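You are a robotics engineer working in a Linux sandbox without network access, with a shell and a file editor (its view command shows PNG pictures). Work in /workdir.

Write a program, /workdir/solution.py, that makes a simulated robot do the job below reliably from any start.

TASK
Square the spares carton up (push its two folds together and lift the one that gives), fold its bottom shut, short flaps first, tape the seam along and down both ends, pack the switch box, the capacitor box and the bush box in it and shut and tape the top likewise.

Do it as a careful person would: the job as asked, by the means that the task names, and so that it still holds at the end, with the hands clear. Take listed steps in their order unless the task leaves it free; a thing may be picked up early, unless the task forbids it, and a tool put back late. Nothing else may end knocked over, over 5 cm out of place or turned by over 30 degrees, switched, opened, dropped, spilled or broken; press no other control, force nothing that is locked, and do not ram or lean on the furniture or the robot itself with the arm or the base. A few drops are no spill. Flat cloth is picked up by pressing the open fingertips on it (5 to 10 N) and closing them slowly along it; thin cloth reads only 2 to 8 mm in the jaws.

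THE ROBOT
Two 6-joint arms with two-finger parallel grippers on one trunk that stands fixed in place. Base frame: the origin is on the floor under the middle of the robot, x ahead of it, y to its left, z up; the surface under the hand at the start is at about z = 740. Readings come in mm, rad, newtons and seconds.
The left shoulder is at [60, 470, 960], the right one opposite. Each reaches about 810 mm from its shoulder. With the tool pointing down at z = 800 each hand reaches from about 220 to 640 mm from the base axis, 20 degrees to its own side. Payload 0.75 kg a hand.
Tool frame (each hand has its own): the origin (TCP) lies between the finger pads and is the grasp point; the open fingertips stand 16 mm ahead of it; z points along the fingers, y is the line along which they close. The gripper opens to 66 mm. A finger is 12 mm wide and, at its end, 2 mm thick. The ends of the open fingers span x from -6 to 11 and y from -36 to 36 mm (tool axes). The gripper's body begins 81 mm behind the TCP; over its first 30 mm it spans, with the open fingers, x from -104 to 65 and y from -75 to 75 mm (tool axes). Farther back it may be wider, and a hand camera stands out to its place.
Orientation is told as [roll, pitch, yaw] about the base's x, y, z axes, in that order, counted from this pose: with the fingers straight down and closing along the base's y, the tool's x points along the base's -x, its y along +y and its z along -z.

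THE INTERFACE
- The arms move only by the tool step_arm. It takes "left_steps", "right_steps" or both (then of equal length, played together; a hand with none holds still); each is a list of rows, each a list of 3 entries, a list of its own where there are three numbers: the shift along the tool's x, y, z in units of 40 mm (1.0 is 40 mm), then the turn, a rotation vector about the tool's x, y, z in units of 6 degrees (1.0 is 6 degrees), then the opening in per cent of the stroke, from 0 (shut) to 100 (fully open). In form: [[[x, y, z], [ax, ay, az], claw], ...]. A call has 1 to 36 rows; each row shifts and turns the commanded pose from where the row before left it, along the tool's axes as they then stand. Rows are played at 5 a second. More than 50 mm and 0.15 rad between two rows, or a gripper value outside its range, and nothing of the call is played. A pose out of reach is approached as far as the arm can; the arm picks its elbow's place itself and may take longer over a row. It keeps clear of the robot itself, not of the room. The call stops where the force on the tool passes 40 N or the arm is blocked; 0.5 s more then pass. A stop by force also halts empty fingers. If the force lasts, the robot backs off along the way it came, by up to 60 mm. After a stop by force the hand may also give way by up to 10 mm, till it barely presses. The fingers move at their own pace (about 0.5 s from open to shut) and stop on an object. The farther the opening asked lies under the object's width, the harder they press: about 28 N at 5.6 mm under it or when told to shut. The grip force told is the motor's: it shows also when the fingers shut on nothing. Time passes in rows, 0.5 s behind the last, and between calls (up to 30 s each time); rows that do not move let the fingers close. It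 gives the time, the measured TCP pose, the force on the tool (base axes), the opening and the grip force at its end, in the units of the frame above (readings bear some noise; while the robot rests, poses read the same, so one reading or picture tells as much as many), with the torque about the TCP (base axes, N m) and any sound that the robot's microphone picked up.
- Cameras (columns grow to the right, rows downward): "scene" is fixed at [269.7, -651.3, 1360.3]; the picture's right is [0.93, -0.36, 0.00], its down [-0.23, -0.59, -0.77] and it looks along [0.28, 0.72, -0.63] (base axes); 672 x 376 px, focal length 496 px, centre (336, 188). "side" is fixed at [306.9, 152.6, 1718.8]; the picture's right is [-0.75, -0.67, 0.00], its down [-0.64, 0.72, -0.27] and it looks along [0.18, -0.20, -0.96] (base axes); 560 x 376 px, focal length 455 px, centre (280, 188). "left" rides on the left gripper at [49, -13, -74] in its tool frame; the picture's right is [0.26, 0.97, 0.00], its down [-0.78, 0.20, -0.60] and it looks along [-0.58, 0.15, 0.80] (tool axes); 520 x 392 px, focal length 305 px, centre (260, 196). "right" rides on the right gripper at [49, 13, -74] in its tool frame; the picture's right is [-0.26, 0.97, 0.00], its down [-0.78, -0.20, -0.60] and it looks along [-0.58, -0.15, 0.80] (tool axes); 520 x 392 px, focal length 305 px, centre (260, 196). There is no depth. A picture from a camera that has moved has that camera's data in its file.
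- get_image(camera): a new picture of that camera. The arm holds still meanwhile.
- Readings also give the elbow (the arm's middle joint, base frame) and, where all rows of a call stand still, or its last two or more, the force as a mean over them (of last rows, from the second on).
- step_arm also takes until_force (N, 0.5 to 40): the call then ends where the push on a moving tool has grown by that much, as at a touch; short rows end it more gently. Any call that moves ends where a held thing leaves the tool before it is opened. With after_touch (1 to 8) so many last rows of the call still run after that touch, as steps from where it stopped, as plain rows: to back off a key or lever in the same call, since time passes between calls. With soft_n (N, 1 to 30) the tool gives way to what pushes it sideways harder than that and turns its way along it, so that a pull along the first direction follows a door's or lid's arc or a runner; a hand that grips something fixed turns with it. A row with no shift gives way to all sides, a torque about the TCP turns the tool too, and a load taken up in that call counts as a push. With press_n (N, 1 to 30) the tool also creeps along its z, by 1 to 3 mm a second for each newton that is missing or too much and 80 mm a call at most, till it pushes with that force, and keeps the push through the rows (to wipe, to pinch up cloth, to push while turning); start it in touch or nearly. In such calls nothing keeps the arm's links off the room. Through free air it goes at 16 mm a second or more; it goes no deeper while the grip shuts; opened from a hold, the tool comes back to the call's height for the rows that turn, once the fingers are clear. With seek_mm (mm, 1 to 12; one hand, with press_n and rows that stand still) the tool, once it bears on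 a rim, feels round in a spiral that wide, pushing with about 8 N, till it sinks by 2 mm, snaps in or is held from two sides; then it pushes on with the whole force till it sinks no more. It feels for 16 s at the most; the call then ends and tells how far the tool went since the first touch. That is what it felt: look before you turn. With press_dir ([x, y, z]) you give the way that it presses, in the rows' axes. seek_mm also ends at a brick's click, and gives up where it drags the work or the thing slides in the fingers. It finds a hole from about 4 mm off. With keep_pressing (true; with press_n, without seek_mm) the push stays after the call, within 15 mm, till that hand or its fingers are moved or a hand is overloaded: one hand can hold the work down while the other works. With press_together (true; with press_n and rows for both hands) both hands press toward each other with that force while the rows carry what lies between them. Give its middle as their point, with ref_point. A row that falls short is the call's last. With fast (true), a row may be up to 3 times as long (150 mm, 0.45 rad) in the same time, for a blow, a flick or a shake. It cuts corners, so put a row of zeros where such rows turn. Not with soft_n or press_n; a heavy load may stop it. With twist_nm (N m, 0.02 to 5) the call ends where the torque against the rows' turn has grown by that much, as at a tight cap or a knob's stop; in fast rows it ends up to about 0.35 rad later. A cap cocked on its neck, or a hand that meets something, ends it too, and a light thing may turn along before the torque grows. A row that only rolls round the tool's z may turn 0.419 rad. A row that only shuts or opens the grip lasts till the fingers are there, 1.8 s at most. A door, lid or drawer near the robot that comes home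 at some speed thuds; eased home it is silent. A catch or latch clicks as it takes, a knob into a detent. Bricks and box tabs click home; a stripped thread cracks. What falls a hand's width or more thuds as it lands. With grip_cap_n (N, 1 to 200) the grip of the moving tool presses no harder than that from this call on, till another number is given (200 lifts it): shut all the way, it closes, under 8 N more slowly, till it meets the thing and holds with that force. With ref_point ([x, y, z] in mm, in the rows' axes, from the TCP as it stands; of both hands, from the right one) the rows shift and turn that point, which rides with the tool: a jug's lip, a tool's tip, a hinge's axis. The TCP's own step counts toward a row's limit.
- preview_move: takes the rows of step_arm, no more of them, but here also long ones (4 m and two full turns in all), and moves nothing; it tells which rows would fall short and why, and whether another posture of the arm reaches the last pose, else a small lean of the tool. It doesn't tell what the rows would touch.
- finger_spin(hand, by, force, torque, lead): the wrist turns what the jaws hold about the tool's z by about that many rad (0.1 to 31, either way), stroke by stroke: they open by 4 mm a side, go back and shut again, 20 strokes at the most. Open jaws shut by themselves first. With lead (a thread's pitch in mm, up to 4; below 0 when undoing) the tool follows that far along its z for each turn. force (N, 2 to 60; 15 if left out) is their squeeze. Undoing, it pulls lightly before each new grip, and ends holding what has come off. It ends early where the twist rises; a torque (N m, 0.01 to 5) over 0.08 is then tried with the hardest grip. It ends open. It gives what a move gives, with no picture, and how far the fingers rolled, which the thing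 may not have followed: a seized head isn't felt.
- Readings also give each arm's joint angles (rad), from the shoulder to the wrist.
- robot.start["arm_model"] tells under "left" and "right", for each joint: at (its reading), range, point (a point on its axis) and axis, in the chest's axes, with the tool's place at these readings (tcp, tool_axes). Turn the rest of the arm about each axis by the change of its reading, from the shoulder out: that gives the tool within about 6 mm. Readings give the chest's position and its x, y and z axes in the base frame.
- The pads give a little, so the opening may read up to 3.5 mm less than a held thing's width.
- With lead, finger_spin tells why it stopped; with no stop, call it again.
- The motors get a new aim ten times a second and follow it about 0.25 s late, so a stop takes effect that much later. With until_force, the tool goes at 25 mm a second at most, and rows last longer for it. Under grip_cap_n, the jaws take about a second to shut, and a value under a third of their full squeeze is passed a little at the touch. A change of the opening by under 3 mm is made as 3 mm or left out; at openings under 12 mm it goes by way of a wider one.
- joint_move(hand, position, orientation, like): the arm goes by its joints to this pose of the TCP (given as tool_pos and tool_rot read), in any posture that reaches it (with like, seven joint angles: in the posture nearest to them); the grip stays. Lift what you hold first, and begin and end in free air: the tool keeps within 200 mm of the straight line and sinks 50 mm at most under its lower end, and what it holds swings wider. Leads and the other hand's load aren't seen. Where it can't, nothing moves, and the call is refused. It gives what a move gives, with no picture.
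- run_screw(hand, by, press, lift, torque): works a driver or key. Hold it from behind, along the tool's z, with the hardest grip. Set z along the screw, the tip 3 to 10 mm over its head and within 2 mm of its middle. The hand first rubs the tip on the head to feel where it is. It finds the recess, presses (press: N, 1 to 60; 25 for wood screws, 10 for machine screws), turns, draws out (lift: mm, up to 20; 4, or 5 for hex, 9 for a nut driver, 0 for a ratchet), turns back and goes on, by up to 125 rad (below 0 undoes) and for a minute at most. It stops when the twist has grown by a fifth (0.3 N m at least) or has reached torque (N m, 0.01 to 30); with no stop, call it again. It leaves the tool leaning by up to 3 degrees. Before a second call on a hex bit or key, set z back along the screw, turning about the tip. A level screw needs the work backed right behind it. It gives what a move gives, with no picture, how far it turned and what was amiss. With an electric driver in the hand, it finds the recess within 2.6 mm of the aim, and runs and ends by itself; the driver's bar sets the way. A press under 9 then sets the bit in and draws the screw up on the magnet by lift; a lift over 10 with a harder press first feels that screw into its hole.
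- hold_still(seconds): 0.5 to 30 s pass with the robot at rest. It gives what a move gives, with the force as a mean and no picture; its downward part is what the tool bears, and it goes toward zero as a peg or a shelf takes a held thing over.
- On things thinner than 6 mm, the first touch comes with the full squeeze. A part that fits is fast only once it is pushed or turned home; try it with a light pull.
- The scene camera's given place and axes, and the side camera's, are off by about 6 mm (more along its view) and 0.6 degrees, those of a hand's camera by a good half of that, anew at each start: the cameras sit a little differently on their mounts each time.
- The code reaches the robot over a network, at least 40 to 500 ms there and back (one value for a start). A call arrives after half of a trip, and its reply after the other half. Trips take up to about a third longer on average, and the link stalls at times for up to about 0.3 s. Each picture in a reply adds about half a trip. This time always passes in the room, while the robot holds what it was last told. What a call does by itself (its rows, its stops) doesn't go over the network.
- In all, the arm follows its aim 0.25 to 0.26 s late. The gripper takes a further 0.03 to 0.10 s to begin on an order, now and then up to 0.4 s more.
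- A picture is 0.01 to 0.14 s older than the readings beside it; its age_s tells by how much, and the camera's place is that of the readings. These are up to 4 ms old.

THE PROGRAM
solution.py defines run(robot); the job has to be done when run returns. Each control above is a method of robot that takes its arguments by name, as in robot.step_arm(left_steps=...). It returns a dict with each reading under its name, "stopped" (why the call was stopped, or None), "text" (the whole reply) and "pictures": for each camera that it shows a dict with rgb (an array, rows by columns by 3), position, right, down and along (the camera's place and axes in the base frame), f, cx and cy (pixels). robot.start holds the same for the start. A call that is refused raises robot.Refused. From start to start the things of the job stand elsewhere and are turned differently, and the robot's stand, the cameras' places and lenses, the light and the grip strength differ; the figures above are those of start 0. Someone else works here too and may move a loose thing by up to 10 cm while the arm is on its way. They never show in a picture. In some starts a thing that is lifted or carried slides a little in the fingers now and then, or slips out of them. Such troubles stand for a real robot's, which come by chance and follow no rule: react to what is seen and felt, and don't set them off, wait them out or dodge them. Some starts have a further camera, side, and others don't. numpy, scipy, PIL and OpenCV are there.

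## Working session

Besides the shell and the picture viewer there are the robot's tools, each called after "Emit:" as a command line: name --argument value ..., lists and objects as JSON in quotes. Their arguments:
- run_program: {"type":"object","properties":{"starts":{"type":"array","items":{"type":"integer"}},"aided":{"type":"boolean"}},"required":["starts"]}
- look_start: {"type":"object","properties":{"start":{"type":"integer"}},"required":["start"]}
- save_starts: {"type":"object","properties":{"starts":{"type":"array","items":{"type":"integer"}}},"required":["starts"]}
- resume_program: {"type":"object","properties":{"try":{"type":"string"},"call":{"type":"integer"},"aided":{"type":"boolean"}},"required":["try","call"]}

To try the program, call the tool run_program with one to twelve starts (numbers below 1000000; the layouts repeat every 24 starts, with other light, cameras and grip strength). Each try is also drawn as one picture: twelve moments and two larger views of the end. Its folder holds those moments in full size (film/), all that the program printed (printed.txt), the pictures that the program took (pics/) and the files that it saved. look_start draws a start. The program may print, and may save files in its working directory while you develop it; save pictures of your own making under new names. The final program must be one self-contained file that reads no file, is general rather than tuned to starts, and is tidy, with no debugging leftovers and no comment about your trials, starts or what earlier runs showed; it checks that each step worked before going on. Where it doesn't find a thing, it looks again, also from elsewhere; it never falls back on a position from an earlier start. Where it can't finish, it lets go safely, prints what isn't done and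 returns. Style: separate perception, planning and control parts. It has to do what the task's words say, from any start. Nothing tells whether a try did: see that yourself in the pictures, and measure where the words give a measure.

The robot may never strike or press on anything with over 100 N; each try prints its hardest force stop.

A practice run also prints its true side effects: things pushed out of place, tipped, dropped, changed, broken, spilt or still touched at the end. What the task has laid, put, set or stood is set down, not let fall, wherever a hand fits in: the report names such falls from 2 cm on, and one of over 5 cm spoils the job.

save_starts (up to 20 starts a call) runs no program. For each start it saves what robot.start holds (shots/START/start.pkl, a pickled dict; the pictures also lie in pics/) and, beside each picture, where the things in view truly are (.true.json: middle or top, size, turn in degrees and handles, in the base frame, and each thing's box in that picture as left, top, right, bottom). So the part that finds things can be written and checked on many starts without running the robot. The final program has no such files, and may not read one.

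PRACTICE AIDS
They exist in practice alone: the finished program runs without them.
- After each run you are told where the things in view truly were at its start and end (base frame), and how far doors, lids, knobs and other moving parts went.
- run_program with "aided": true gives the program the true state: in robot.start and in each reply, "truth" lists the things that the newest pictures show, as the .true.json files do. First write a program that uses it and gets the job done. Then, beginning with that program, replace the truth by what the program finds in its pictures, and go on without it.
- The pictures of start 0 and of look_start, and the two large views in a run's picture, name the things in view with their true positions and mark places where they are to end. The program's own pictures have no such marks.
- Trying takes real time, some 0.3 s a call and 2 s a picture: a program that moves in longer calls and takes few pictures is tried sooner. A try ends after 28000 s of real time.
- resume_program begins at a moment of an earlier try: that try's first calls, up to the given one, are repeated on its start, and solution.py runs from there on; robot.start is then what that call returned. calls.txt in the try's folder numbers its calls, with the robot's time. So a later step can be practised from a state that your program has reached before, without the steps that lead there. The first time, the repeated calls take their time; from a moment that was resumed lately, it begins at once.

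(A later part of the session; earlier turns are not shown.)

Emit:
run_program --starts '[9,6,7,19,1,11]' --aided true

```text
start 9: the program ran to its end; ended at 70 s after 42 calls; force stops 1, the hardest at 42 N; side effects: none; picture: runs/071_start9/film.png
truly, at the start (base frame, mm): spares carton middle [405.0, 38.0, 742.0], turned -68.0 degrees; switch box middle [543.0, 274.0, 762.0], turned -97.0 degrees; spares carton inside top [366.0, 22.0, 818.0], turned -68.0 degrees; capacitor box middle [376.0, 304.0, 761.0], turned -104.0 degrees; bush box middle [459.0, 289.0, 759.0], turned -100.0 degrees; spares carton left bottom flap middle [315.0, 39.0, 748.0], turned to 0.0 degrees (shut 90.0, open 0.0); spares carton front bottom flap middle [325.0, 5.0, 742.0], turned to 0.0 degrees (shut 90.0, open 0.0); spares tray middle [459.0, 289.0, 746.0], turned -100.0 degrees; spares carton left wall middle [392.0, 71.0, 748.0], turned to 2.0 degrees (shut 90.0, open 0.0); spares carton back bottom flap middle [382.0, -133.0, 751.0], turned to 0.0 degrees (shut 90.0, open 0.0); spares carton back wall middle [462.0, -101.0, 751.0], turned to 178.0 degrees (shut 90.0, open 0.0); spares carton right bottom flap middle [399.0, -164.0, 744.0], turned to -0.0 degrees (shut 90.0, open 0.0); spares carton left top flap middle [468.0, 102.0, 748.0], turned to 0.0 degrees (shut 90.0, open 0.0); spares carton front top flap middle [485.0, 71.0, 742.0], turned to 0.0 degrees (shut 90.0, open 0.0); spares carton right wall middle [475.0, -133.0, 744.0], turned to 2.0 degrees (shut 90.0, open 0.0); spares carton back top flap middle [542.0, -68.0, 751.0], turned to 0.0 degrees (shut 90.0, open 0.0)
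truly, at the end (base frame, mm): spares carton middle [405.0, 38.0, 742.0], turned -68.0 degrees; switch box middle [543.0, 274.0, 762.0], turned -97.0 degrees; spares carton inside top [366.0, 22.0, 818.0], turned -68.0 degrees; capacitor box middle [376.0, 304.0, 761.0], turned -104.0 degrees; bush box middle [459.0, 289.0, 759.0], turned -100.0 degrees; spares carton left bottom flap middle [315.0, 39.0, 748.0], turned to 0.0 degrees (shut 90.0, open 0.0); spares carton front bottom flap middle [325.0, 5.0, 742.0], turned to 0.0 degrees (shut 90.0, open 0.0); spares carton left wall middle [392.0, 71.0, 748.0], turned to 2.0 degrees (shut 90.0, open 0.0); spares carton back bottom flap middle [382.0, -133.0, 751.0], turned to 0.0 degrees (shut 90.0, open 0.0); spares carton right bottom flap middle [399.0, -164.0, 744.0], turned to -0.0 degrees (shut 90.0, open 0.0); spares carton left top flap middle [468.0, 102.0, 748.0], turned to 0.0 degrees (shut 90.0, open 0.0); spares carton back wall middle [462.0, -101.0, 751.0], turned to 178.0 degrees (shut 90.0, open 0.0); spares carton front top flap middle [485.0, 71.0, 742.0], turned to 0.0 degrees (shut 90.0, open 0.0); spares tray middle [459.0, 289.0, 746.0], turned -100.0 degrees; spares carton right wall middle [475.0, -133.0, 744.0], turned to 2.0 degrees (shut 90.0, open 0.0)
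truly, parts that move: spares carton left bottom flap turns from 90 (shut) to 0 (open) degrees: 0 at the start, 0 to 0 on the way, 0 at the end; spares carton front bottom flap turns from 90 (shut) to 0 (open) degrees: 0 at the start, 0 to 0 on the way, 0 at the end; spares carton left wall turns from 90 (shut) to 0 (open) degrees: 2 at the start, 2 to 2 on the way, 2 at the end; spares carton back bottom flap turns from 90 (shut) to 0 (open) degrees: 0 at the start, 0 to 0 on the way, 0 at the end; spares carton back wall turns from 90 (shut) to 0 (open) degrees: 178 at the start, 178 to 178 on the way, 178 at the end; spares carton right bottom flap turns from 90 (shut) to 0 (open) degrees: -0 at the start, -0 to -0 on the way, -0 at the end; spares carton left top flap turns from 90 (shut) to 0 (open) degrees: 0 at the start, 0 to 0 on the way, 0 at the end; spares carton front top flap turns from 90 (shut) to 0 (open) degrees: 0 at the start, 0 to 0 on the way, 0 at the end

start 6: the program ran to its end; ended at 73 s after 46 calls; force stops 0; side effects: none; picture: runs/071_start6/film.png
truly, at the start (base frame, mm): spares carton middle [471.0, 52.0, 742.0], turned -89.0 degrees; switch box middle [567.0, 272.0, 762.0], turned -79.0 degrees; spares carton inside top [429.0, 51.0, 818.0], turned -89.0 degrees; capacitor box middle [398.0, 249.0, 761.0], turned -86.0 degrees; bush box middle [483.0, 260.0, 759.0], turned -82.0 degrees; spares carton back bottom flap middle [387.0, -99.0, 751.0], turned to 0.0 degrees (shut 90.0, open 0.0); spares carton front bottom flap middle [384.0, 51.0, 742.0], turned to 0.0 degrees (shut 90.0, open 0.0); spares carton left bottom flap middle [388.0, 86.0, 748.0], turned to 0.0 degrees (shut 90.0, open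 0.0); spares carton back wall middle [473.0, -98.0, 751.0], turned to 178.0 degrees (shut 90.0, open 0.0); spares carton left wall middle [470.0, 87.0, 748.0], turned to 2.0 degrees (shut 90.0, open 0.0); spares tray middle [483.0, 260.0, 746.0], turned -82.0 degrees; spares carton back top flap middle [559.0, -97.0, 751.0], turned to 0.0 degrees (shut 90.0, open 0.0); spares carton front top flap middle [557.0, 53.0, 742.0], turned to 0.0 degrees (shut 90.0, open 0.0); spares carton left top flap middle [553.0, 88.0, 748.0], turned to 0.0 degrees (shut 90.0, open 0.0); red tape gun middle [436.0, -309.0, 769.0], turned 13.0 degrees
truly, at the end (base frame, mm): switch box middle [567.0, 272.0, 762.0], turned -79.0 degrees; spares carton inside top [429.0, 51.0, 818.0], turned -89.0 degrees; capacitor box middle [398.0, 249.0, 761.0], turned -86.0 degrees; bush box middle [483.0, 260.0, 759.0], turned -82.0 degrees; spares carton left bottom flap middle [388.0, 86.0, 748.0], turned to 0.0 degrees (shut 90.0, open 0.0); spares carton front bottom flap middle [384.0, 51.0, 742.0], turned to 0.0 degrees (shut 90.0, open 0.0); spares carton left wall middle [470.0, 87.0, 748.0], turned to 2.0 degrees (shut 90.0, open 0.0); spares carton back bottom flap middle [387.0, -99.0, 751.0], turned to 0.0 degrees (shut 90.0, open 0.0); spares tray middle [483.0, 260.0, 746.0], turned -82.0 degrees; spares carton left top flap middle [553.0, 88.0, 748.0], turned to 0.0 degrees (shut 90.0, open 0.0); spares carton right bottom flap middle [391.0, -134.0, 744.0], turned to -0.0 degrees (shut 90.0, open 0.0); spares carton front top flap middle [557.0, 53.0, 742.0], turned to 0.0 degrees (shut 90.0, open 0.0); spares carton back wall middle [473.0, -98.0, 751.0], turned to 178.0 degrees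 (shut 90.0, open 0.0); spares carton back top flap middle [559.0, -97.0, 751.0], turned to 0.0 degrees (shut 90.0, open 0.0); red tape gun middle [436.0, -309.0, 769.0], turned 13.0 degrees
truly, parts that move: spares carton back bottom flap turns from 90 (shut) to 0 (open) degrees: 0 at the start, 0 to 0 on the way, 0 at the end; spares carton front bottom flap turns from 90 (shut) to 0 (open) degrees: 0 at the start, 0 to 0 on the way, 0 at the end; spares carton left bottom flap turns from 90 (shut) to 0 (open) degrees: 0 at the start, 0 to 0 on the way, 0 at the end; spares carton back wall turns from 90 (shut) to 0 (open) degrees: 178 at the start, 178 to 178 on the way, 178 at the end; spares carton left wall turns from 90 (shut) to 0 (open) degrees: 2 at the start, 2 to 2 on the way, 2 at the end; spares carton back top flap turns from 90 (shut) to 0 (open) degrees: 0 at the start, 0 to 0 on the way, 0 at the end; spares carton front top flap turns from 90 (shut) to 0 (open) degrees: 0 at the start, 0 to 0 on the way, 0 at the end; spares carton left top flap turns from 90 (shut) to 0 (open) degrees: 0 at the start, 0 to 0 on the way, 0 at the end

start 7: the program ran to its end; ended at 79 s after 46 calls; force stops 0; side effects: none; picture: runs/071_start7/film.png
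truly, at the start (base frame, mm): spares carton middle [437.0, 4.0, 742.0], turned -108.0 degrees; switch box middle [544.0, 264.0, 762.0], turned -98.0 degrees; spares carton inside top [396.0, 16.0, 818.0], turned -108.0 degrees; capacitor box middle [377.0, 298.0, 761.0], turned -105.0 degrees; bush box middle [460.0, 281.0, 759.0], turned -102.0 degrees; spares carton front bottom flap middle [354.0, 30.0, 742.0], turned to 0.0 degrees (shut 90.0, open 0.0); spares carton back bottom flap middle [308.0, -113.0, 751.0], turned to 0.0 degrees (shut 90.0, open 0.0); spares carton left bottom flap middle [369.0, 62.0, 748.0], turned to 0.0 degrees (shut 90.0, open 0.0); spares carton back wall middle [391.0, -139.0, 751.0], turned to 178.0 degrees (shut 90.0, open 0.0); spares carton left wall middle [447.0, 37.0, 748.0], turned to 2.0 degrees (shut 90.0, open 0.0); spares carton front top flap middle [519.0, -23.0, 742.0], turned to 0.0 degrees (shut 90.0, open 0.0); spares carton left top flap middle [526.0, 12.0, 748.0], turned to 0.0 degrees (shut 90.0, open 0.0); spares carton back top flap middle [473.0, -166.0, 751.0], turned to 0.0 degrees (shut 90.0, open 0.0); spares tray middle [460.0, 281.0, 746.0], turned -102.0 degrees; red tape gun middle [445.0, -343.0, 769.0], turned 3.0 degrees
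truly, at the end (base frame, mm): spares carton middle [437.0, 4.0, 742.0], turned -108.0 degrees; switch box middle [544.0, 264.0, 762.0], turned -98.0 degrees; spares carton inside top [396.0, 16.0, 818.0], turned -108.0 degrees; capacitor box middle [377.0, 298.0, 761.0], turned -105.0 degrees; bush box middle [460.0, 281.0, 759.0], turned -102.0 degrees; spares carton right bottom flap middle [301.0, -147.0, 744.0], turned to -0.0 degrees (shut 90.0, open 0.0); spares carton back bottom flap middle [308.0, -113.0, 751.0], turned to 0.0 degrees (shut 90.0, open 0.0); spares carton back wall middle [391.0, -139.0, 751.0], turned to 178.0 degrees (shut 90.0, open 0.0); spares carton back top flap middle [473.0, -166.0, 751.0], turned to 0.0 degrees (shut 90.0, open 0.0); red tape gun middle [445.0, -343.0, 769.0], turned 3.0 degrees; spares carton front bottom flap middle [354.0, 30.0, 742.0], turned to 0.0 degrees (shut 90.0, open 0.0); spares carton left bottom flap middle [369.0, 62.0, 748.0], turned to 0.0 degrees (shut 90.0, open 0.0); spares carton left wall middle [447.0, 37.0, 748.0], turned to 2.0 degrees (shut 90.0, open 0.0); spares carton front top flap middle [519.0, -23.0, 742.0], turned to 0.0 degrees (shut 90.0, open 0.0); spares carton left top flap middle [526.0, 12.0, 748.0], turned to 0.0 degrees (shut 90.0, open 0.0)
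truly, parts that move: spares carton front bottom flap turns from 90 (shut) to 0 (open) degrees: 0 at the start, 0 to 0 on the way, 0 at the end; spares carton back bottom flap turns from 90 (shut) to 0 (open) degrees: 0 at the start, 0 to 0 on the way, 0 at the end; spares carton left bottom flap turns from 90 (shut) to 0 (open) degrees: 0 at the start, 0 to 0 on the way, 0 at the end; spares carton back wall turns from 90 (shut) to 0 (open) degrees: 178 at the start, 178 to 178 on the way, 178 at the end; spares carton left wall turns from 90 (shut) to 0 (open) degrees: 2 at the start, 2 to 2 on the way, 2 at the end; spares carton front top flap turns from 90 (shut) to 0 (open) degrees: 0 at the start, 0 to 0 on the way, 0 at the end; spares carton left top flap turns from 90 (shut) to 0 (open) degrees: 0 at the start, 0 to 0 on the way, 0 at the end; spares carton back top flap turns from 90 (shut) to 0 (open) degrees: 0 at the start, 0 to 0 on the way, 0 at the end

start 19: the program ran to its end; ended at 78 s after 46 calls; force stops 0; side effects: none; picture: runs/071_start19/film.png
truly, at the start (base frame, mm): spares carton middle [432.0, 49.0, 742.0], turned -113.0 degrees; switch box middle [539.0, 296.0, 762.0], turned -83.0 degrees; spares carton inside top [393.0, 66.0, 818.0], turned -113.0 degrees; capacitor box middle [369.0, 286.0, 761.0], turned -90.0 degrees; bush box middle [454.0, 291.0, 759.0], turned -87.0 degrees; spares carton back bottom flap middle [293.0, -55.0, 751.0], turned to 0.0 degrees (shut 90.0, open 0.0); spares carton back wall middle [373.0, -89.0, 751.0], turned to 178.0 degrees (shut 90.0, open 0.0); spares carton right wall middle [359.0, -121.0, 744.0], turned to 2.0 degrees (shut 90.0, open 0.0); spares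 carton front bottom flap middle [352.0, 83.0, 742.0], turned to 0.0 degrees (shut 90.0, open 0.0); spares tray middle [454.0, 291.0, 746.0], turned -87.0 degrees; spares carton left bottom flap middle [370.0, 114.0, 748.0], turned to 0.0 degrees (shut 90.0, open 0.0); spares carton left wall middle [445.0, 82.0, 748.0], turned to 2.0 degrees (shut 90.0, open 0.0); spares carton back top flap middle [452.0, -122.0, 751.0], turned to 0.0 degrees (shut 90.0, open 0.0); spares carton right top flap middle [435.0, -153.0, 744.0], turned to -0.0 degrees (shut 90.0, open 0.0); spares carton front top flap middle [511.0, 15.0, 742.0], turned to 0.0 degrees (shut 90.0, open 0.0); spares carton left top flap middle [521.0, 49.0, 748.0], turned to 0.0 degrees (shut 90.0, open 0.0)
truly, at the end (base frame, mm): switch box middle [539.0, 296.0, 762.0], turned -83.0 degrees; spares carton inside top [393.0, 66.0, 818.0], turned -113.0 degrees; capacitor box middle [369.0, 286.0, 761.0], turned -90.0 degrees; bush box middle [454.0, 291.0, 759.0], turned -87.0 degrees; spares carton left bottom flap middle [370.0, 114.0, 748.0], turned to 0.0 degrees (shut 90.0, open 0.0); spares carton front bottom flap middle [352.0, 83.0, 742.0], turned to 0.0 degrees (shut 90.0, open 0.0); spares carton left wall middle [445.0, 82.0, 748.0], turned to 2.0 degrees (shut 90.0, open 0.0); spares carton right bottom flap middle [283.0, -88.0, 744.0], turned to -0.0 degrees (shut 90.0, open 0.0); spares carton back bottom flap middle [293.0, -55.0, 751.0], turned to 0.0 degrees (shut 90.0, open 0.0); spares carton left top flap middle [521.0, 49.0, 748.0], turned to 0.0 degrees (shut 90.0, open 0.0); spares carton right wall middle [359.0, -121.0, 744.0], turned to 2.0 degrees (shut 90.0, open 0.0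); spares carton front top flap middle [511.0, 15.0, 742.0], turned to 0.0 degrees (shut 90.0, open 0.0); spares carton back wall middle [373.0, -89.0, 751.0], turned to 178.0 degrees (shut 90.0, open 0.0); spares tray middle [454.0, 291.0, 746.0], turned -87.0 degrees; spares carton right top flap middle [435.0, -153.0, 744.0], turned to -0.0 degrees (shut 90.0, open 0.0); spares carton back top flap middle [452.0, -122.0, 751.0], turned to 0.0 degrees (shut 90.0, open 0.0)
truly, parts that move: spares carton back bottom flap turns from 90 (shut) to 0 (open) degrees: 0 at the start, 0 to 0 on the way, 0 at the end; spares carton back wall turns from 90 (shut) to 0 (open) degrees: 178 at the start, 178 to 178 on the way, 178 at the end; spares carton right wall turns from 90 (shut) to 0 (open) degrees: 2 at the start, 2 to 2 on the way, 2 at the end; spares carton front bottom flap turns from 90 (shut) to 0 (open) degrees: 0 at the start, 0 to 0 on the way, 0 at the end; spares carton left bottom flap turns from 90 (shut) to 0 (open) degrees: 0 at the start, 0 to 0 on the way, 0 at the end; spares carton left wall turns from 90 (shut) to 0 (open) degrees: 2 at the start, 2 to 2 on the way, 2 at the end; spares carton back top flap turns from 90 (shut) to 0 (open) degrees: 0 at the start, 0 to 0 on the way, 0 at the end; spares carton right top flap turns from 90 (shut) to 0 (open) degrees: -0 at the start, -0 to -0 on the way, -0 at the end

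start 1: the program ran to its end; ended at 96 s after 46 calls; force stops 0; side effects: none; picture: runs/071_start1/film.png
truly, at the start (base frame, mm): spares carton middle [402.0, 4.0, 742.0], turned -81.0 degrees; switch box middle [524.0, 292.0, 762.0], turned -69.0 degrees; spares carton inside top [360.0, -3.0, 818.0], turned -81.0 degrees; capacitor box middle [361.0, 242.0, 761.0], turned -76.0 degrees; bush box middle [442.0, 267.0, 759.0], turned -73.0 degrees; spares tray middle [442.0, 267.0, 746.0], turned -73.0 degrees; spares carton front bottom flap middle [316.0, -10.0, 742.0], turned to 0.0 degrees (shut 90.0, open 0.0); spares carton left bottom flap middle [315.0, 26.0, 748.0], turned to 0.0 degrees (shut 90.0, open 0.0); spares carton left wall middle [396.0, 39.0, 748.0], turned to 2.0 degrees (shut 90.0, open 0.0); spares carton back bottom flap middle [340.0, -158.0, 751.0], turned to 0.0 degrees (shut 90.0, open 0.0); spares carton back wall middle [425.0, -144.0, 751.0], turned to 178.0 degrees (shut 90.0, open 0.0); spares carton left top flap middle [478.0, 52.0, 748.0], turned to 0.0 degrees (shut 90.0, open 0.0); spares carton front top flap middle [487.0, 17.0, 742.0], turned to 0.0 degrees (shut 90.0, open 0.0); spares carton back top flap middle [511.0, -131.0, 751.0], turned to 0.0 degrees (shut 90.0, open 0.0); spares carton right top flap middle [512.0, -166.0, 744.0], turned to -0.0 degrees (shut 90.0, open 0.0); red tape gun middle [435.0, -321.0, 769.0], turned 13.0 degrees
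truly, at the end (base frame, mm): spares carton middle [402.0, 4.0, 742.0], turned -81.0 degrees; switch box middle [524.0, 292.0, 762.0], turned -69.0 degrees; spares carton inside top [360.0, -3.0, 818.0], turned -81.0 degrees; capacitor box middle [361.0, 242.0, 761.0], turned -76.0 degrees; bush box middle [442.0, 267.0, 759.0], turned -73.0 degrees; spares carton left wall middle [396.0, 39.0, 748.0], turned to 2.0 degrees (shut 90.0, open 0.0); spares carton left bottom flap middle [315.0, 26.0, 748.0], turned to 0.0 degrees (shut 90.0, open 0.0); spares carton front bottom flap middle [316.0, -10.0, 742.0], turned to 0.0 degrees (shut 90.0, open 0.0); spares carton left top flap middle [478.0, 52.0, 748.0], turned to 0.0 degrees (shut 90.0, open 0.0); spares carton front top flap middle [487.0, 17.0, 742.0], turned to 0.0 degrees (shut 90.0, open 0.0); spares carton back wall middle [425.0, -144.0, 751.0], turned to 178.0 degrees (shut 90.0, open 0.0); spares tray middle [442.0, 267.0, 746.0], turned -73.0 degrees; spares carton back bottom flap middle [340.0, -158.0, 751.0], turned to 0.0 degrees (shut 90.0, open 0.0); spares carton back top flap middle [511.0, -131.0, 751.0], turned to 0.0 degrees (shut 90.0, open 0.0); spares carton right top flap middle [512.0, -166.0, 744.0], turned to -0.0 degrees (shut 90.0, open 0.0); red tape gun middle [435.0, -321.0, 769.0], turned 13.0 degrees
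truly, parts that move: spares carton front bottom flap turns from 90 (shut) to 0 (open) degrees: 0 at the start, 0 to 0 on the way, 0 at the end; spares carton left bottom flap turns from 90 (shut) to 0 (open) degrees: 0 at the start, 0 to 0 on the way, 0 at the end; spares carton left wall turns from 90 (shut) to 0 (open) degrees: 2 at the start, 2 to 2 on the way, 2 at the end; spares carton back bottom flap turns from 90 (shut) to 0 (open) degrees: 0 at the start, 0 to 0 on the way, 0 at the end; spares carton back wall turns from 90 (shut) to 0 (open) degrees: 178 at the start, 178 to 178 on the way, 178 at the end; spares carton left top flap turns from 90 (shut) to 0 (open) degrees: 0 at the start, 0 to 0 on the way, 0 at the end; spares carton front top flap turns from 90 (shut) to 0 (open) degrees: 0 at the start, 0 to 0 on the way, 0 at the end; spares carton back top flap turns from 90 (shut) to 0 (open) degrees: 0 at the start, 0 to 0 on the way, 0 at the end

start 11: the program ran to its end; ended at 80 s after 40 calls; force stops 0; side effects: none; picture: runs/071_start11/film.png
truly, at the start (base frame, mm): spares carton middle [437.0, -16.0, 742.0], turned -78.0 degrees; switch box middle [514.0, 233.0, 762.0], turned -84.0 degrees; spares carton inside top [395.0, -24.0, 818.0], turned -78.0 degrees; capacitor box middle [344.0, 226.0, 761.0], turned -91.0 degrees; bush box middle [429.0, 230.0, 759.0], turned -88.0 degrees; spares tray middle [429.0, 230.0, 746.0], turned -88.0 degrees; spares carton left bottom flap middle [349.0, 2.0, 748.0], turned to 0.0 degrees (shut 90.0, open 0.0); spares carton front bottom flap middle [352.0, -33.0, 742.0], turned to 0.0 degrees (shut 90.0, open 0.0); spares carton left wall middle [429.0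, 19.0, 748.0], turned to 2.0 degrees (shut 90.0, open 0.0); spares carton back bottom flap middle [383.0, -180.0, 751.0], turned to 0.0 degrees (shut 90.0, open 0.0); spares carton left top flap middle [510.0, 35.0, 748.0], turned to 0.0 degrees (shut 90.0, open 0.0); spares carton right bottom flap middle [394.0, -214.0, 744.0], turned to -0.0 degrees (shut 90.0, open 0.0); spares carton back wall middle [467.0, -163.0, 751.0], turned to 178.0 degrees (shut 90.0, open 0.0); spares carton front top flap middle [521.0, 2.0, 742.0], turned to 0.0 degrees (shut 90.0, open 0.0); spares carton back top flap middle [552.0, -145.0, 751.0], turned to 0.0 degrees (shut 90.0, open 0.0); spares carton right top flap middle [555.0, -180.0, 744.0], turned to -0.0 degrees (shut 90.0, open 0.0)
truly, at the end (base frame, mm): spares carton middle [437.0, -16.0, 742.0], turned -78.0 degrees; switch box middle [514.0, 233.0, 762.0], turned -84.0 degrees; spares carton inside top [395.0, -24.0, 818.0], turned -78.0 degrees; capacitor box middle [344.0, 226.0, 761.0], turned -91.0 degrees; bush box middle [429.0, 230.0, 759.0], turned -88.0 degrees; spares carton left bottom flap middle [349.0, 2.0, 748.0], turned to 0.0 degrees (shut 90.0, open 0.0); spares tray middle [429.0, 230.0, 746.0], turned -88.0 degrees; spares carton front bottom flap middle [352.0, -33.0, 742.0], turned to 0.0 degrees (shut 90.0, open 0.0); spares carton left wall middle [429.0, 19.0, 748.0], turned to 2.0 degrees (shut 90.0, open 0.0); spares carton left top flap middle [510.0, 35.0, 748.0], turned to 0.0 degrees (shut 90.0, open 0.0); spares carton back bottom flap middle [383.0, -180.0, 751.0], turned to 0.0 degrees (shut 90.0, open 0.0); spares carton front top flap middle [521.0, 2.0, 742.0], turned to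 0.0 degrees (shut 90.0, open 0.0); spares carton back wall middle [467.0, -163.0, 751.0], turned to 178.0 degrees (shut 90.0, open 0.0); spares carton right bottom flap middle [394.0, -214.0, 744.0], turned to -0.0 degrees (shut 90.0, open 0.0); spares carton back top flap middle [552.0, -145.0, 751.0], turned to 0.0 degrees (shut 90.0, open 0.0); spares carton right top flap middle [555.0, -180.0, 744.0], turned to -0.0 degrees (shut 90.0, open 0.0)
truly, parts that move: spares carton left bottom flap turns from 90 (shut) to 0 (open) degrees: 0 at the start, 0 to 0 on the way, 0 at the end; spares carton front bottom flap turns from 90 (shut) to 0 (open) degrees: 0 at the start, 0 to 0 on the way, 0 at the end; spares carton left wall turns from 90 (shut) to 0 (open) degrees: 2 at the start, 2 to 2 on the way, 2 at the end; spares carton back bottom flap turns from 90 (shut) to 0 (open) degrees: 0 at the start, 0 to 0 on the way, 0 at the end; spares carton left top flap turns from 90 (shut) to 0 (open) degrees: 0 at the start, 0 to 0 on the way, 0 at the end; spares carton right bottom flap turns from 90 (shut) to 0 (open) degrees: -0 at the start, -0 to -0 on the way, -0 at the end; spares carton back wall turns from 90 (shut) to 0 (open) degrees: 178 at the start, 178 to 178 on the way, 178 at the end; spares carton front top flap turns from 90 (shut) to 0 (open) degrees: 0 at the start, 0 to 0 on the way, 0 at the end
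```

```bash
cd /workdir; for s in 9 6 7 19 1 11; do echo == $s; tail -32 runs/071_start$s/log.txt | cut -c1-200 | grep -v '^#[0-9] ' | tail -22; done
```

```text
== 9
#37 67s |l [189 257 966] e[-1 0 1] F[1 -3 1] |r [57 -146 946] e[2 -2 -1] F[0 2 0] || [210 87 756] y34 w[85 50 18] a2 B[0 0 0 -0] T[0 - 0 -]
   STOPPED stopped in row 9 (left hand): the force on the tool passed its limit at 42 N (the readings are from after the stop) (hand on the other arm); the commanded pose is now the measured one
#42 70s |l [154 135 954] e[29 22 -5] F[1 -4 0] |r [157 -17 958] e[7 -18 -2] F[1 2 0] || [213 79 749] y31 w[87 48 10] a2 B[0 0 0 -0] T[0 - 0 -]
FAILED   File "/workdir/src/p7_eyes.py", line 46, in look_at
    self.control.swing({name: self.viewpoint(hand, target, choice, hand.side * toward)
    ~~~~~~~~~~~~~~~~~~^^^^^^^^^^^^^^^^^^^^^^^^^^^^^^^^^^^^^^^^^^^^^^^^^^^^^^^^^^^^^^^^
                        for name, hand in self.control.hands.items()})
                        ^^^^^^^^^^^^^^^^^^^^^^^^^^^^^^^^^^^^^^^^^^^^^^
  File "/workdir/dev/dbg.py", line 68, in swing
    try: super().swing(paths,*a,**k)
         ~~~~~~~~~~~~~^^^^^^^^^^^^^^
  File "/workdir/src/p2_control.py", line 303, in swing
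    self.play(plan, rest)
    ~~~~~~~~~^^^^^^^^^^^^
  File "/workdir/dev/dbg.py", line 74, in play
    try: super().play(plan,rest,**k)
         ~~~~~~~~~~~~^^^^^^^^^^^^^^^
  File "/workdir/src/p2_control.py", line 363, in play
    raise (Slip if "left the tool" in reply["stopped"] else Mishap)(reply["stopped"])
dbg.Mishap: stopped in row 9 (left hand): the force on the tool passed its limit at 42 N (the readings are from after the stop) (hand on the other arm); the commanded pose is now the measured one

CPU 26 MB 267
== 6
#27 39s |l [483 134 966] e[-2 -2 1] F[-5 4 -1] |r [274 -258 945] e[4 0 -2] F[3 0 0] || [469 -19 732] y-7 w[98 3 -20] a2 B[0 0 0 -0] T[0 0 0 -]
CAL gauge [-265.6  -21.1    0. ] 46.7
#32 64s |l [41 39 964] e[-2 -1 0] F[0 -2 1] |r [96 -192 960] e[2 -2 -4] F[0 -2 -2] || [214 -52 736] y41 w[69 70 -19] a2 B[0 0 0 -0] T[- - - -]
#37 67s |l [-31 86 948] e[-1 1 1] F[-2 -3 1] |r [118 -85 957] e[1 -2 -3] F[0 -3 -2] || [202 -63 713] y24 w[56 53 -64] a2 B[0 0 0 -0] T[- - - -]
#42 72s |l [317 105 963] e[-1 2 -2] F[-3 4 0] |r [143 -120 956] e[2 -3 -4] F[-1 -2 0] || [203 -47 726] y40 w[65 73 -21] a2 B[0 0 0 -0] T[0 0 0 -]
FAILED   File "/workdir/dev/job.py", line 86, in go
    if not run: S.survey()
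                ~~~~~~~~^^
  File "/workdir/dev/job.py", line 30, in survey
    s.eyes.survey=survey; Scene.survey(s); del s.eyes.survey
                          ~~~~~~~~~~~~^^^
  File "/workdir/src/p7b_scene.py", line 21, in survey
    self.look()
    ~~~~~~~~~^^
  File "/workdir/dev/job.py", line 43, in look
    Scene.look(s)
    ~~~~~~~~~~^^^
  File "/workdir/src/p7b_scene.py", line 60, in look
    raise Trouble("the carton is not to be seen as it should be")
dbg.Trouble: the carton is not to be seen as it should be

CPU 25 MB 270
== 7
#27 47s |l [194 91 945] e[2 1 -2] F[0 3 0] |r [364 -114 958] e[-1 0 -2] F[-3 -4 -1] || [414 -68 746] y-18 w[95 -31 0] a2 B[0 0 0 -0] T[0 0 0 -0]
CAL gauge [-182.6   56.3    0. ] 68.7
#32 64s |l [68 75 963] e[0 1 -2] F[1 3 0] |r [167 -86 956] e[2 -1 -3] F[2 3 0] || [226 -11 732] y43 w[61 77 -20] a2 B[0 0 0 -0] T[0 0 0 -]
#37 70s |l [316 247 943] e[-2 1 -4] F[-2 1 0] |r [120 -159 963] e[2 -2 -2] F[2 4 2] || [226 -11 732] y43 w[61 77 -20] a2 B[0 0 0 -0] T[0 0 0 -]
#42 77s |l [141 30 958] e[0 3 -1] F[0 4 0] |r [285 -188 960] e[0 -1 -5] F[-2 -2 -1] || [230 -11 741] y47 w[62 77 -14] a2 B[0 0 0 -0] T[0 0 0 -]
FAILED   File "/workdir/dev/job.py", line 86, in go
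    if not run: S.survey()
                ~~~~~~~~^^
  File "/workdir/dev/job.py", line 30, in survey
    s.eyes.survey=survey; Scene.survey(s); del s.eyes.survey
                          ~~~~~~~~~~~~^^^
  File "/workdir/src/p7b_scene.py", line 21, in survey
    self.look()
    ~~~~~~~~~^^
  File "/workdir/dev/job.py", line 43, in look
    Scene.look(s)
    ~~~~~~~~~~^^^
  File "/workdir/src/p7b_scene.py", line 60, in look
    raise Trouble("the carton is not to be seen as it should be")
dbg.Trouble: the carton is not to be seen as it should be

CPU 17 MB 265
== 19
#27 41s |l [484 137 965] e[-1 1 1] F[-6 4 -1] |r [267 -125 959] e[1 -1 -5] F[-1 -3 -1] || [403 -19 741] y-18 w[91 -39 15] a2 B[0 0 0 -] T[0 0 0 -0]
CAL gauge [-209.6  -73.2    0. ] 80.0
#32 68s |l [28 -9 966] e[-1 0 1] F[1 5 0] |r [81 -240 963] e[1 -1 -1] F[1 3 1] || [205 -98 738] y57 w[60 79 12] a2 B[0 0 0 -] T[- 0 - -0]
#37 72s |l [-44 37 946] e[1 1 -1] F[-2 -3 0] |r [-43 -226 942] e[1 -3 -5] F[2 -2 -1] || [197 -114 790] y83 w[51 78 36] a-1 B[0 0 - -0] T[- - - -]
#42 78s |l [363 120 946] e[1 2 -1] F[-3 2 -1] |r [215 -191 956] e[0 -2 -4] F[-1 -3 0] || [196 -94 735] y61 w[54 83 15] a2 B[0 0 0 -] T[0 0 0 -0]
FAILED   File "/workdir/dev/job.py", line 86, in go
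    if not run: S.survey()
                ~~~~~~~~^^
  File "/workdir/dev/job.py", line 30, in survey
    s.eyes.survey=survey; Scene.survey(s); del s.eyes.survey
                          ~~~~~~~~~~~~^^^
  File "/workdir/src/p7b_scene.py", line 21, in survey
    self.look()
    ~~~~~~~~~^^
  File "/workdir/dev/job.py", line 43, in look
    Scene.look(s)
    ~~~~~~~~~~^^^
  File "/workdir/src/p7b_scene.py", line 60, in look
    raise Trouble("the carton is not to be seen as it should be")
dbg.Trouble: the carton is not to be seen as it should be

CPU 26 MB 270
== 1
#27 52s |l [270 179 946] e[0 2 0] F[3 -2 0] |r [404 -223 960] e[-1 -1 -5] F[-3 -2 -1] || [411 -74 735] y2 w[97 13 -21] a2 B[0 0 0 -0] T[- 0 0 -0]
CAL gauge [-132.   200.4    0. ] -7.2
#32 81s |l [169 278 964] e[1 2 0] F[2 -4 0] |r [118 42 961] e[0 -4 -3] F[-2 -6 -1] || [284 147 722] y10 w[99 7 9] a2 B[0 0 0 -] T[0 - 0 -]
#37 87s |l [335 307 961] e[-1 1 -3] F[-3 0 -1] |r [254 -140 945] e[2 -1 -2] F[3 3 0] || [281 130 747] y8 w[99 2 16] a2 B[0 0 0 -0] T[0 0 - -0]
#42 93s |l [305 228 957] e[0 2 -3] F[-2 4 0] |r [395 -18 965] e[2 -1 1] F[-6 -6 -1] || [284 135 732] y10 w[98 2 21] a2 B[0 0 0 -] T[0 0 0 -0]
FAILED   File "/workdir/dev/job.py", line 86, in go
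    if not run: S.survey()
                ~~~~~~~~^^
  File "/workdir/dev/job.py", line 30, in survey
    s.eyes.survey=survey; Scene.survey(s); del s.eyes.survey
                          ~~~~~~~~~~~~^^^
  File "/workdir/src/p7b_scene.py", line 21, in survey
    self.look()
    ~~~~~~~~~^^
  File "/workdir/dev/job.py", line 43, in look
    Scene.look(s)
    ~~~~~~~~~~^^^
  File "/workdir/src/p7b_scene.py", line 60, in look
    raise Trouble("the carton is not to be seen as it should be")
dbg.Trouble: the carton is not to be seen as it should be

CPU 27 MB 270
== 11
#37 74s |l [301 236 956] e[12 17 -4] F[-1 11 -2] |r [300 18 960] e[10 -9 0] F[-5 -12 -3] || [310 124 741] y-18 w[95 -31 1] a2 B[0 0 0 -0] T[0 0 0 -0]
#38 76s |l [284 213 956] e[-6 -6 -4] F[0 10 -7] |r [304 20 974] e[14 -7 15] F[-3 -15 6] || [310 124 741] y-18 w[95 -31 1] a2 B[0 0 0 -0] T[0 0 0 -0]
#39 78s |l [279 211 951] e[-11 -8 -9] F[0 6 -16] |r [281 33 974] e[-9 7 15] F[-1 -10 18] || [310 124 741] y-18 w[95 -31 1] a2 B[0 0 0 -0] T[0 0 0 -0]
#40 80s |l [283 217 957] e[-7 -2 -2] F[-1 -2 -22] |r [283 34 978] e[-7 7 18] F[-1 0 24] || [310 124 741] y-18 w[95 -31 1] a2 B[0 0 0 -0] T[0 0 0 -0]
FAILED   File "/workdir/dev/job.py", line 43, in look
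    Scene.look(s)
    ~~~~~~~~~~^^^
  File "/workdir/src/p7b_scene.py", line 50, in look
    views = self.eyes.look_at(target, choice, toward)
  File "/workdir/src/p7_eyes.py", line 46, in look_at
    self.control.swing({name: self.viewpoint(hand, target, choice, hand.side * toward)
    ~~~~~~~~~~~~~~~~~~^^^^^^^^^^^^^^^^^^^^^^^^^^^^^^^^^^^^^^^^^^^^^^^^^^^^^^^^^^^^^^^^
                        for name, hand in self.control.hands.items()})
                        ^^^^^^^^^^^^^^^^^^^^^^^^^^^^^^^^^^^^^^^^^^^^^^
  File "/workdir/dev/dbg.py", line 68, in swing
    try: super().swing(paths,*a,**k)
         ~~~~~~~~~~~~~^^^^^^^^^^^^^^
  File "/workdir/src/p2_control.py", line 309, in swing
    raise Mishap("an arm does not get to its place")
dbg.Mishap: an arm does not get to its place

CPU 27 MB 268
```

```bash
cd /workdir; cat src/p3b_fit.py src/p6_things.py src/p4_flat.py
```

```text
# ---------------------------------------------------------------------------
# Perception: laying models over the pictures. A model's `edges(eye)` gives
# points on its edges, their directions there, and which of them face the eye.
# ---------------------------------------------------------------------------

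def outline(segments, spacing):
    """Points along straight edges, each given by its start and its run, and the edges' directions there."""
    starts, runs = np.swapaxes(segments, 0, 1)
    lengths = np.linalg.norm(runs, axis=1)
    counts = np.maximum(lengths / spacing + 0.57, 1).astype(int)
    which = np.repeat(np.arange(len(counts)), counts)
    shares = (np.arange(len(which)) - (np.cumsum(counts) - counts)[which] + 0.5) / counts[which]
    return starts[which] + shares[:, None] * runs[which], (runs / lengths[:, None])[which]


def unhidden(points, eye, faces):
    """Which points are seen from `eye` past the faces, each given by a corner and its two sides."""
    corners, across, out = np.swapaxes(faces, 0, 1)
    inverse = np.linalg.inv(np.stack([across, out, np.cross(across, out)], axis=2))
    start = np.einsum("fij,nfj->nfi", inverse, points[:, None] - corners)
    step = np.einsum("fij,nj->nfi", inverse, (eye - points) / np.linalg.norm(eye - points, axis=1)[:, None])
    distance = -start[..., 2] / (step[..., 2] + 1e-15)
    hit = start[..., :2] + distance[..., None] * step[..., :2]
    return ~((distance > 2.5) & (np.abs(hit - 0.5) < 0.5).all(axis=2)).any(axis=1)


def visible(thing, view):
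    points, tangents, facing = thing.edges(view.place)
    return points[facing], tangents[facing]


def evidence(thing, views, slack):
    """The summed evidence for the thing's edges, and the number of points at which they should be seen."""
    edges = [(view, *visible(thing, view)) for view in views]
    return np.sum([(view.support(points, tangents, slack)[0], view.shows(points).sum())
                   for view, points, tangents in edges], axis=0)


def likeness(thing, views):
    found, expected = evidence(thing, views, 1.5)
    return found / (expected + 10)


def merit(thing, views, slack=3.5):
    """Compares shapes that differ: an edge that should be seen and isn't counts against one."""
    return evidence(thing, views, slack) @ (1, -0.11)


def placings(things, views, reach, slack, count):
    """The best few of these things, each with the level shift within `reach` that suits it."""
    steps = np.arange(-(reach // (1.4 * slack)), reach // (1.4 * slack) + 1) * 1.4 * slack
    shifts = np.array([(x, y, 0) for x in steps for y in steps if np.hypot(x, y) < reach + slack])
    scores = np.array([sum(view.support(*(part[::2] for part in visible(thing, view)), slack, shifts)
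                           for view in views) for thing in things])
    best = []
    for _ in range(count):
        i, j = np.unravel_index(scores.argmax(), scores.shape)
        best.append((things[i], shifts[j]))
        scores[:, np.linalg.norm(shifts - shifts[j], axis=1) < 3 * slack] = -np.inf
    return best


def fitted(make, start, doubts, views, slacks):
    """The thing that is made from values near `start`, by their doubts, and whose edges lie on those in the pictures."""
    steps = np.diag(doubts)[np.array(doubts) > 0]
    change = np.zeros(len(steps))
    for slack in slacks:
        thing, *variants = (make(start + (change + step) @ steps) for step in 0.01 * np.eye(len(steps) + 1)[:, 1:])
        found = []
        for view in views:
            points, tangents, facing = thing.edges(view.place)
            normals, off, sure = view.nearest_edges(points, tangents, slack)
            slopes = [((view.project(variant.edges(view.place)[0]) - view.project(points)) * normals).sum(axis=1) / 0.01
                      for variant in variants]
            found.append(np.column_stack([off, sure ** 2 * (1 if view.arm else 0.5), *slopes])[facing])
        (off, sure), J = np.split(np.vstack(found).T, [2])
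        step = np.zeros(len(steps))
        for _ in range(5):
            weighted = J * sure / (1 + ((off - step @ J) / (0.6 * slack)) ** 2) / (4 + 2 * slack ** 2)
            step = np.linalg.solve(weighted @ J.T + np.eye(len(steps)), weighted @ off - change)
        change += step
    return make(start + change @ steps)


def best_match(views, image_of, marks, around, reach, yaws, step):
    """Lays the views on the level of `around` and slides the marks (a pixel a mm) over them: place, yaw, likeness."""
    half = int(reach + np.hypot(*marks.shape) / 2)
    steps, total, weights = np.arange(-half, half + 1, dtype=np.float32), 0, 0.02
    for view in views:
        image, seen = view.mapped(np.float32(image_of(view)), around - half * (X + Y), X, Y, (len(steps),) * 2)
        x, y, height = np.float32(view.place - around)
        weight = seen / (1 + ((steps - x) ** 2 + (steps[:, None] - y) ** 2) / height ** 2) ** 2
        total, weights = total + image * weight, weights + weight
    marks, chart = (cv2.GaussianBlur(np.float32(image), (0, 0), step + 0.5) for image in (marks, total / weights))
    marks = cv2.resize(marks, None, fx=1 / step, fy=1 / step, interpolation=cv2.INTER_AREA)
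    margin, best = reach // step, (around, 0, -1)
    size = np.array(marks.shape[::-1]) + 2 * margin
    for yaw in yaws:
        A = turn(Z, yaw)[:2, :2] * step
        window = cv2.warpAffine(chart, np.column_stack([A, half - A @ (size - 1) / 2]), size.tolist(),
                                flags=cv2.INTER_LINEAR | cv2.WARP_INVERSE_MAP)
        alike = np.minimum(cv2.matchTemplate(window, marks, cv2.TM_CCOEFF_NORMED),
                           cv2.matchTemplate(window, marks, cv2.TM_CCOEFF) * 4 / (marks.var() * marks.size))
        _, top, _, at = cv2.minMaxLoc(alike)
        if top > best[2]:
            best = (around + np.r_[A @ (np.array(at) - margin), 0], yaw, top)
    return best


def grid(half_x, half_y):
    return np.meshgrid(np.arange(2 * half_x) - half_x + 0.5, np.arange(2 * half_y) - half_y + 0.5)
Kind = namedtuple("Kind", "name size hues saturation")
BOXES = (Kind("switch box", (80, 46, 36), (95, 175), 0.3), Kind("capacitor box", (70, 42, 34), (200, 245), 0.45),
         Kind("bush box", (60, 40, 30), (37, 62), 0.55))


class Box:
    """A small box that stands upright: the middle of its top, and the bearing of its long side."""

    def __init__(self, kind, top, yaw, likeness=1.0):
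        self.kind, self.top, self.yaw, self.likeness = kind, top, yaw, likeness

    def block(self):
        return Block(self.top - self.kind.size[2] / 2 * Z, turn(Z, self.yaw), vec(*self.kind.size) / 2 + 5)

    def edges(self, eye):
        sides = (turn(Z, self.yaw) * self.kind.size * (1, 1, -1)).T
        corner, segments, faces = self.top - (sides[0] + sides[1]) / 2, [], []
        for run, a, b in (np.roll(sides, i, axis=0) for i in range(3)):
            segments += [(corner + start, run) for start in (0, a, b, a + b)]
            faces += [(corner + start, a, b) for start in (0, run)]
        points, tangents = outline(np.array(segments), 5)
        return points, tangents, unhidden(points, eye, np.array(faces))

    @classmethod
    def find(cls, kind, views, around, reach):
        """The box of that kind that stands at the level of `around`, within reach of it."""
        def silhouette(view):
            mask = cv2.morphologyEx(np.uint8(view.coloured(kind.hues, kind.saturation)), cv2.MORPH_CLOSE, np.ones((3, 3)))
            for contour in cv2.findContours(mask, cv2.RETR_EXTERNAL, cv2.CHAIN_APPROX_SIMPLE)[0]:
                cv2.fillConvexPoly(mask, cv2.convexHull(contour), 1)
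            return mask

        def made(values):
            return cls(kind, values[:3], values[3])

        (length, width, height), (x, y) = kind.size, grid(66, 48)
        marks = (np.abs(x) < length / 2 + 3) & (np.abs(y) < width / 2 + 3)
        place, _, alike = best_match(views, silhouette, marks, around + height / 2 * Z, reach, range(0, 180, 15), 3)
        rough = placings([cls(kind, place + height / 2 * Z, yaw) for yaw in range(0, 180, 8)], views, 14, 2.5, 3)
        box = max((fitted(made, np.r_[box.top + shift, box.yaw], (8, 8, 1.5, 10), views, (3, 2, 2)) for box, shift in rough),
                  key=lambda box: merit(box, views, 1.5))
        box.likeness = min(likeness(box, views), alike / 2)
        return box


class Gun:
    """The tape gun. Its origin is the roller's middle; x runs from the handle to it, z along it, y to the blade."""

    ROLL, HANDLE = vec(-105, 60, 0), vec(-233, 33.5, 0)
    GRIP, MASS_CENTRE = vec(-187, 33.5, -8), vec(-115, 40, 0)
    LYING_HEIGHT, WEIGHT, GIVE = TABLE + 29, 3.8, 0.0053
    BALLS = ((ROLL, 60), (vec(-20, 10, 0), 38), (vec(-60, 15, 0), 35), (vec(-235, 33, 0), 24), (vec(-280, 33, 0), 24))

    def __init__(self, origin, frame, likeness=1.0):
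        self.origin, self.frame, self.likeness = origin, frame, likeness

    def at(self, points):
        return self.origin + points @ self.frame.T

    def moved(self, p, R):
        """This gun, given in the axes of a hand that is at this pose, in the base's."""
        return Gun(p + R @ self.origin, R @ self.frame, self.likeness)

    def within(self, p, R):
        """This gun in the axes of a hand that is at this pose."""
        return Gun(R.T @ (self.origin - p), R.T @ self.frame, self.likeness)

    def pried(self, push, sense=1):
        """The gun as it yields in the jaws to its weight and the roller's push; with sense -1, before it does."""
        grip, axis = self.at(self.GRIP), self.frame[:, 2]
        torque = np.cross(push, self.origin - grip) + np.cross(self.WEIGHT * Z, self.at(self.MASS_CENTRE) - grip)
        R = turn(axis, sense * self.GIVE * (torque @ axis))
        return Gun(grip + R @ (self.origin - grip), R @ self.frame, self.likeness)

    def block(self):
        return Block(self.at(vec(-141, 50.5, 0)), self.frame, vec(154, 63, 29))

    def load(self):
        return Load([(*self.at(centre), radius) for centre, radius in self.BALLS], self.WEIGHT,
                    self.at(self.MASS_CENTRE), self.origin)

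    def edges(self, eye):
        """The rims of the roll, its hub and the roller, and the outlines of the roll and the rounded handle."""
        eye, parts = (eye - self.origin) @ self.frame, []
        for centre, radius, face, count in ((self.ROLL, 53.8, 24, 48), (self.ROLL, 53.8, -24, 48),
                                            (self.ROLL, 37.6, 24.4, 36), (np.zeros(3), 12, 24, 8)):
            angles = np.arange(count) * 360 / count
            out = np.column_stack([cos(angles), sin(angles), np.zeros(count)])
            points = centre + radius * out + face * Z
            facing = (0 < face < eye[2]) | (((eye - points) * out).sum(axis=1) > 0) & (radius > 50)
            parts.append((points, np.cross(Z, out), facing))
        for centre, half, rounding, run, count in ((self.ROLL, vec(0, 0, 22), 53.8, Z, 7),
                                                   (self.HANDLE, vec(54, 4.8, 10.9), 5.7, X, 24)):
            for sense in (1, -1):
                middle = centre
                for _ in range(3):
                    sight = (eye - middle) * (1 - run)
                    slant = np.clip(rounding / np.linalg.norm(sight), 0, 1)
                    out = slant * unit(sight) + sense * np.sqrt(1 - slant ** 2) * unit(np.cross(run, sight))
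                    middle = centre + np.sign(out) * half * (1 - run)
                points = middle + rounding * out + np.linspace(-1, 1, count)[:, None] * half * run
                parts.append((points, np.tile(run, (count, 1)), np.ones(count, bool)))
        points, tangents, facing = map(np.concatenate, zip(*parts))
        return self.at(points), tangents @ self.frame.T, facing

    def fitted(self, views, doubts, slacks):
        """Doubts: of the shifts along its axes, and of its turns about them at the grip."""
        def made(values):
            frame = self.frame @ from_rotvec(np.radians(values[3:]))
            return Gun(self.at(self.GRIP + values[:3]) - frame @ self.GRIP, frame)

        gun = fitted(made, np.zeros(6), doubts, views, slacks)
        gun.likeness = likeness(gun, views)
        return gun

    @classmethod
    def find(cls, views, around, reach):
        """The gun that lies on the table, by its red hub and handle."""
        x, y = grid(210, 62)
        marks = (np.hypot(x, y) < 37) | (x > -189) & (x < -67) & (np.abs(y + 26.5) < 12)
        hub, yaw, alike = best_match(views, lambda view: view.coloured((-20, 15), 0.4), marks,
                                     vec(*around[:2], cls.LYING_HEIGHT + 20), reach, range(-180, 180, 4), 3)
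        frame = turn(Z, yaw)
        gun = cls(hub - 20 * Z - frame @ cls.ROLL, frame).fitted(views, (10, 10, 0, 0, 0, 5), (6, 4, 3, 2, 2))
        gun.likeness = min(gun.likeness, alike / 2)
        return gun
def darkness(view):
    """How much darker than their brown surroundings the pixels are: print and slots."""
    smooth = cv2.GaussianBlur(view.rgb, (0, 0), 0.7)
    ground = cv2.morphologyEx(smooth, cv2.MORPH_CLOSE, np.ones((15, 15))).astype(np.float32) + 1
    brown = (ground[..., 2] < 0.8 * ground[..., 0]) & (ground[..., 1] > 0.6 * ground[..., 0])
    return np.clip(3 - 3 * smooth[..., 0] / ground[..., 0], 0, 1.5) * brown


class FlatCarton:
    """The flat carton: its middle and its yaw, which is 0 when the folds lie left and right."""

    HALF_LENGTH, HALF_WIDTH, FACE = 185.0, 123.0, TABLE + 10.5
    MARKS = [((48, 123), (32.5, 37.5), 1.0), ((-123, -48), (32.5, 37.5), 1.0),
             ((-5.5, 27.5), (-148, -2), 0.65), ((-25.5, -17), (-138, -11), 0.3)]

    def __init__(self, x, y, yaw, likeness=1.0):
        self.middle, self.yaw, self.likeness = vec(x, y, TABLE), yaw, likeness

    def level(self, places):
        """Expected height over the table at these places, and its doubt."""
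        local = np.abs((places - self.middle) @ turn(Z, self.yaw))[:, :2]
        outside = (local - (self.HALF_WIDTH, self.HALF_LENGTH)).max(axis=1)
        return np.where(outside < 5, 9.0, 0.0), np.select([outside < -12, outside < 20], [3, 10], 0.2)

    @classmethod
    def find(cls, views):
        x, y = grid(120, 180)
        marks = sum(shade * (x > x0) * (x < x1) * (y > y0) * (y < y1) for (x0, x1), (y0, y1), shade in cls.MARKS)
        place, yaw, _ = best_match(views, darkness, marks, vec(450, -25, cls.FACE), 180, np.arange(-60, 61, 3.0), 3)
        place, yaw, alike = best_match(views, darkness, marks, place, 8, yaw + np.arange(-3, 3.1, 0.3), 1)
        return cls(*place[:2], yaw, alike)
```

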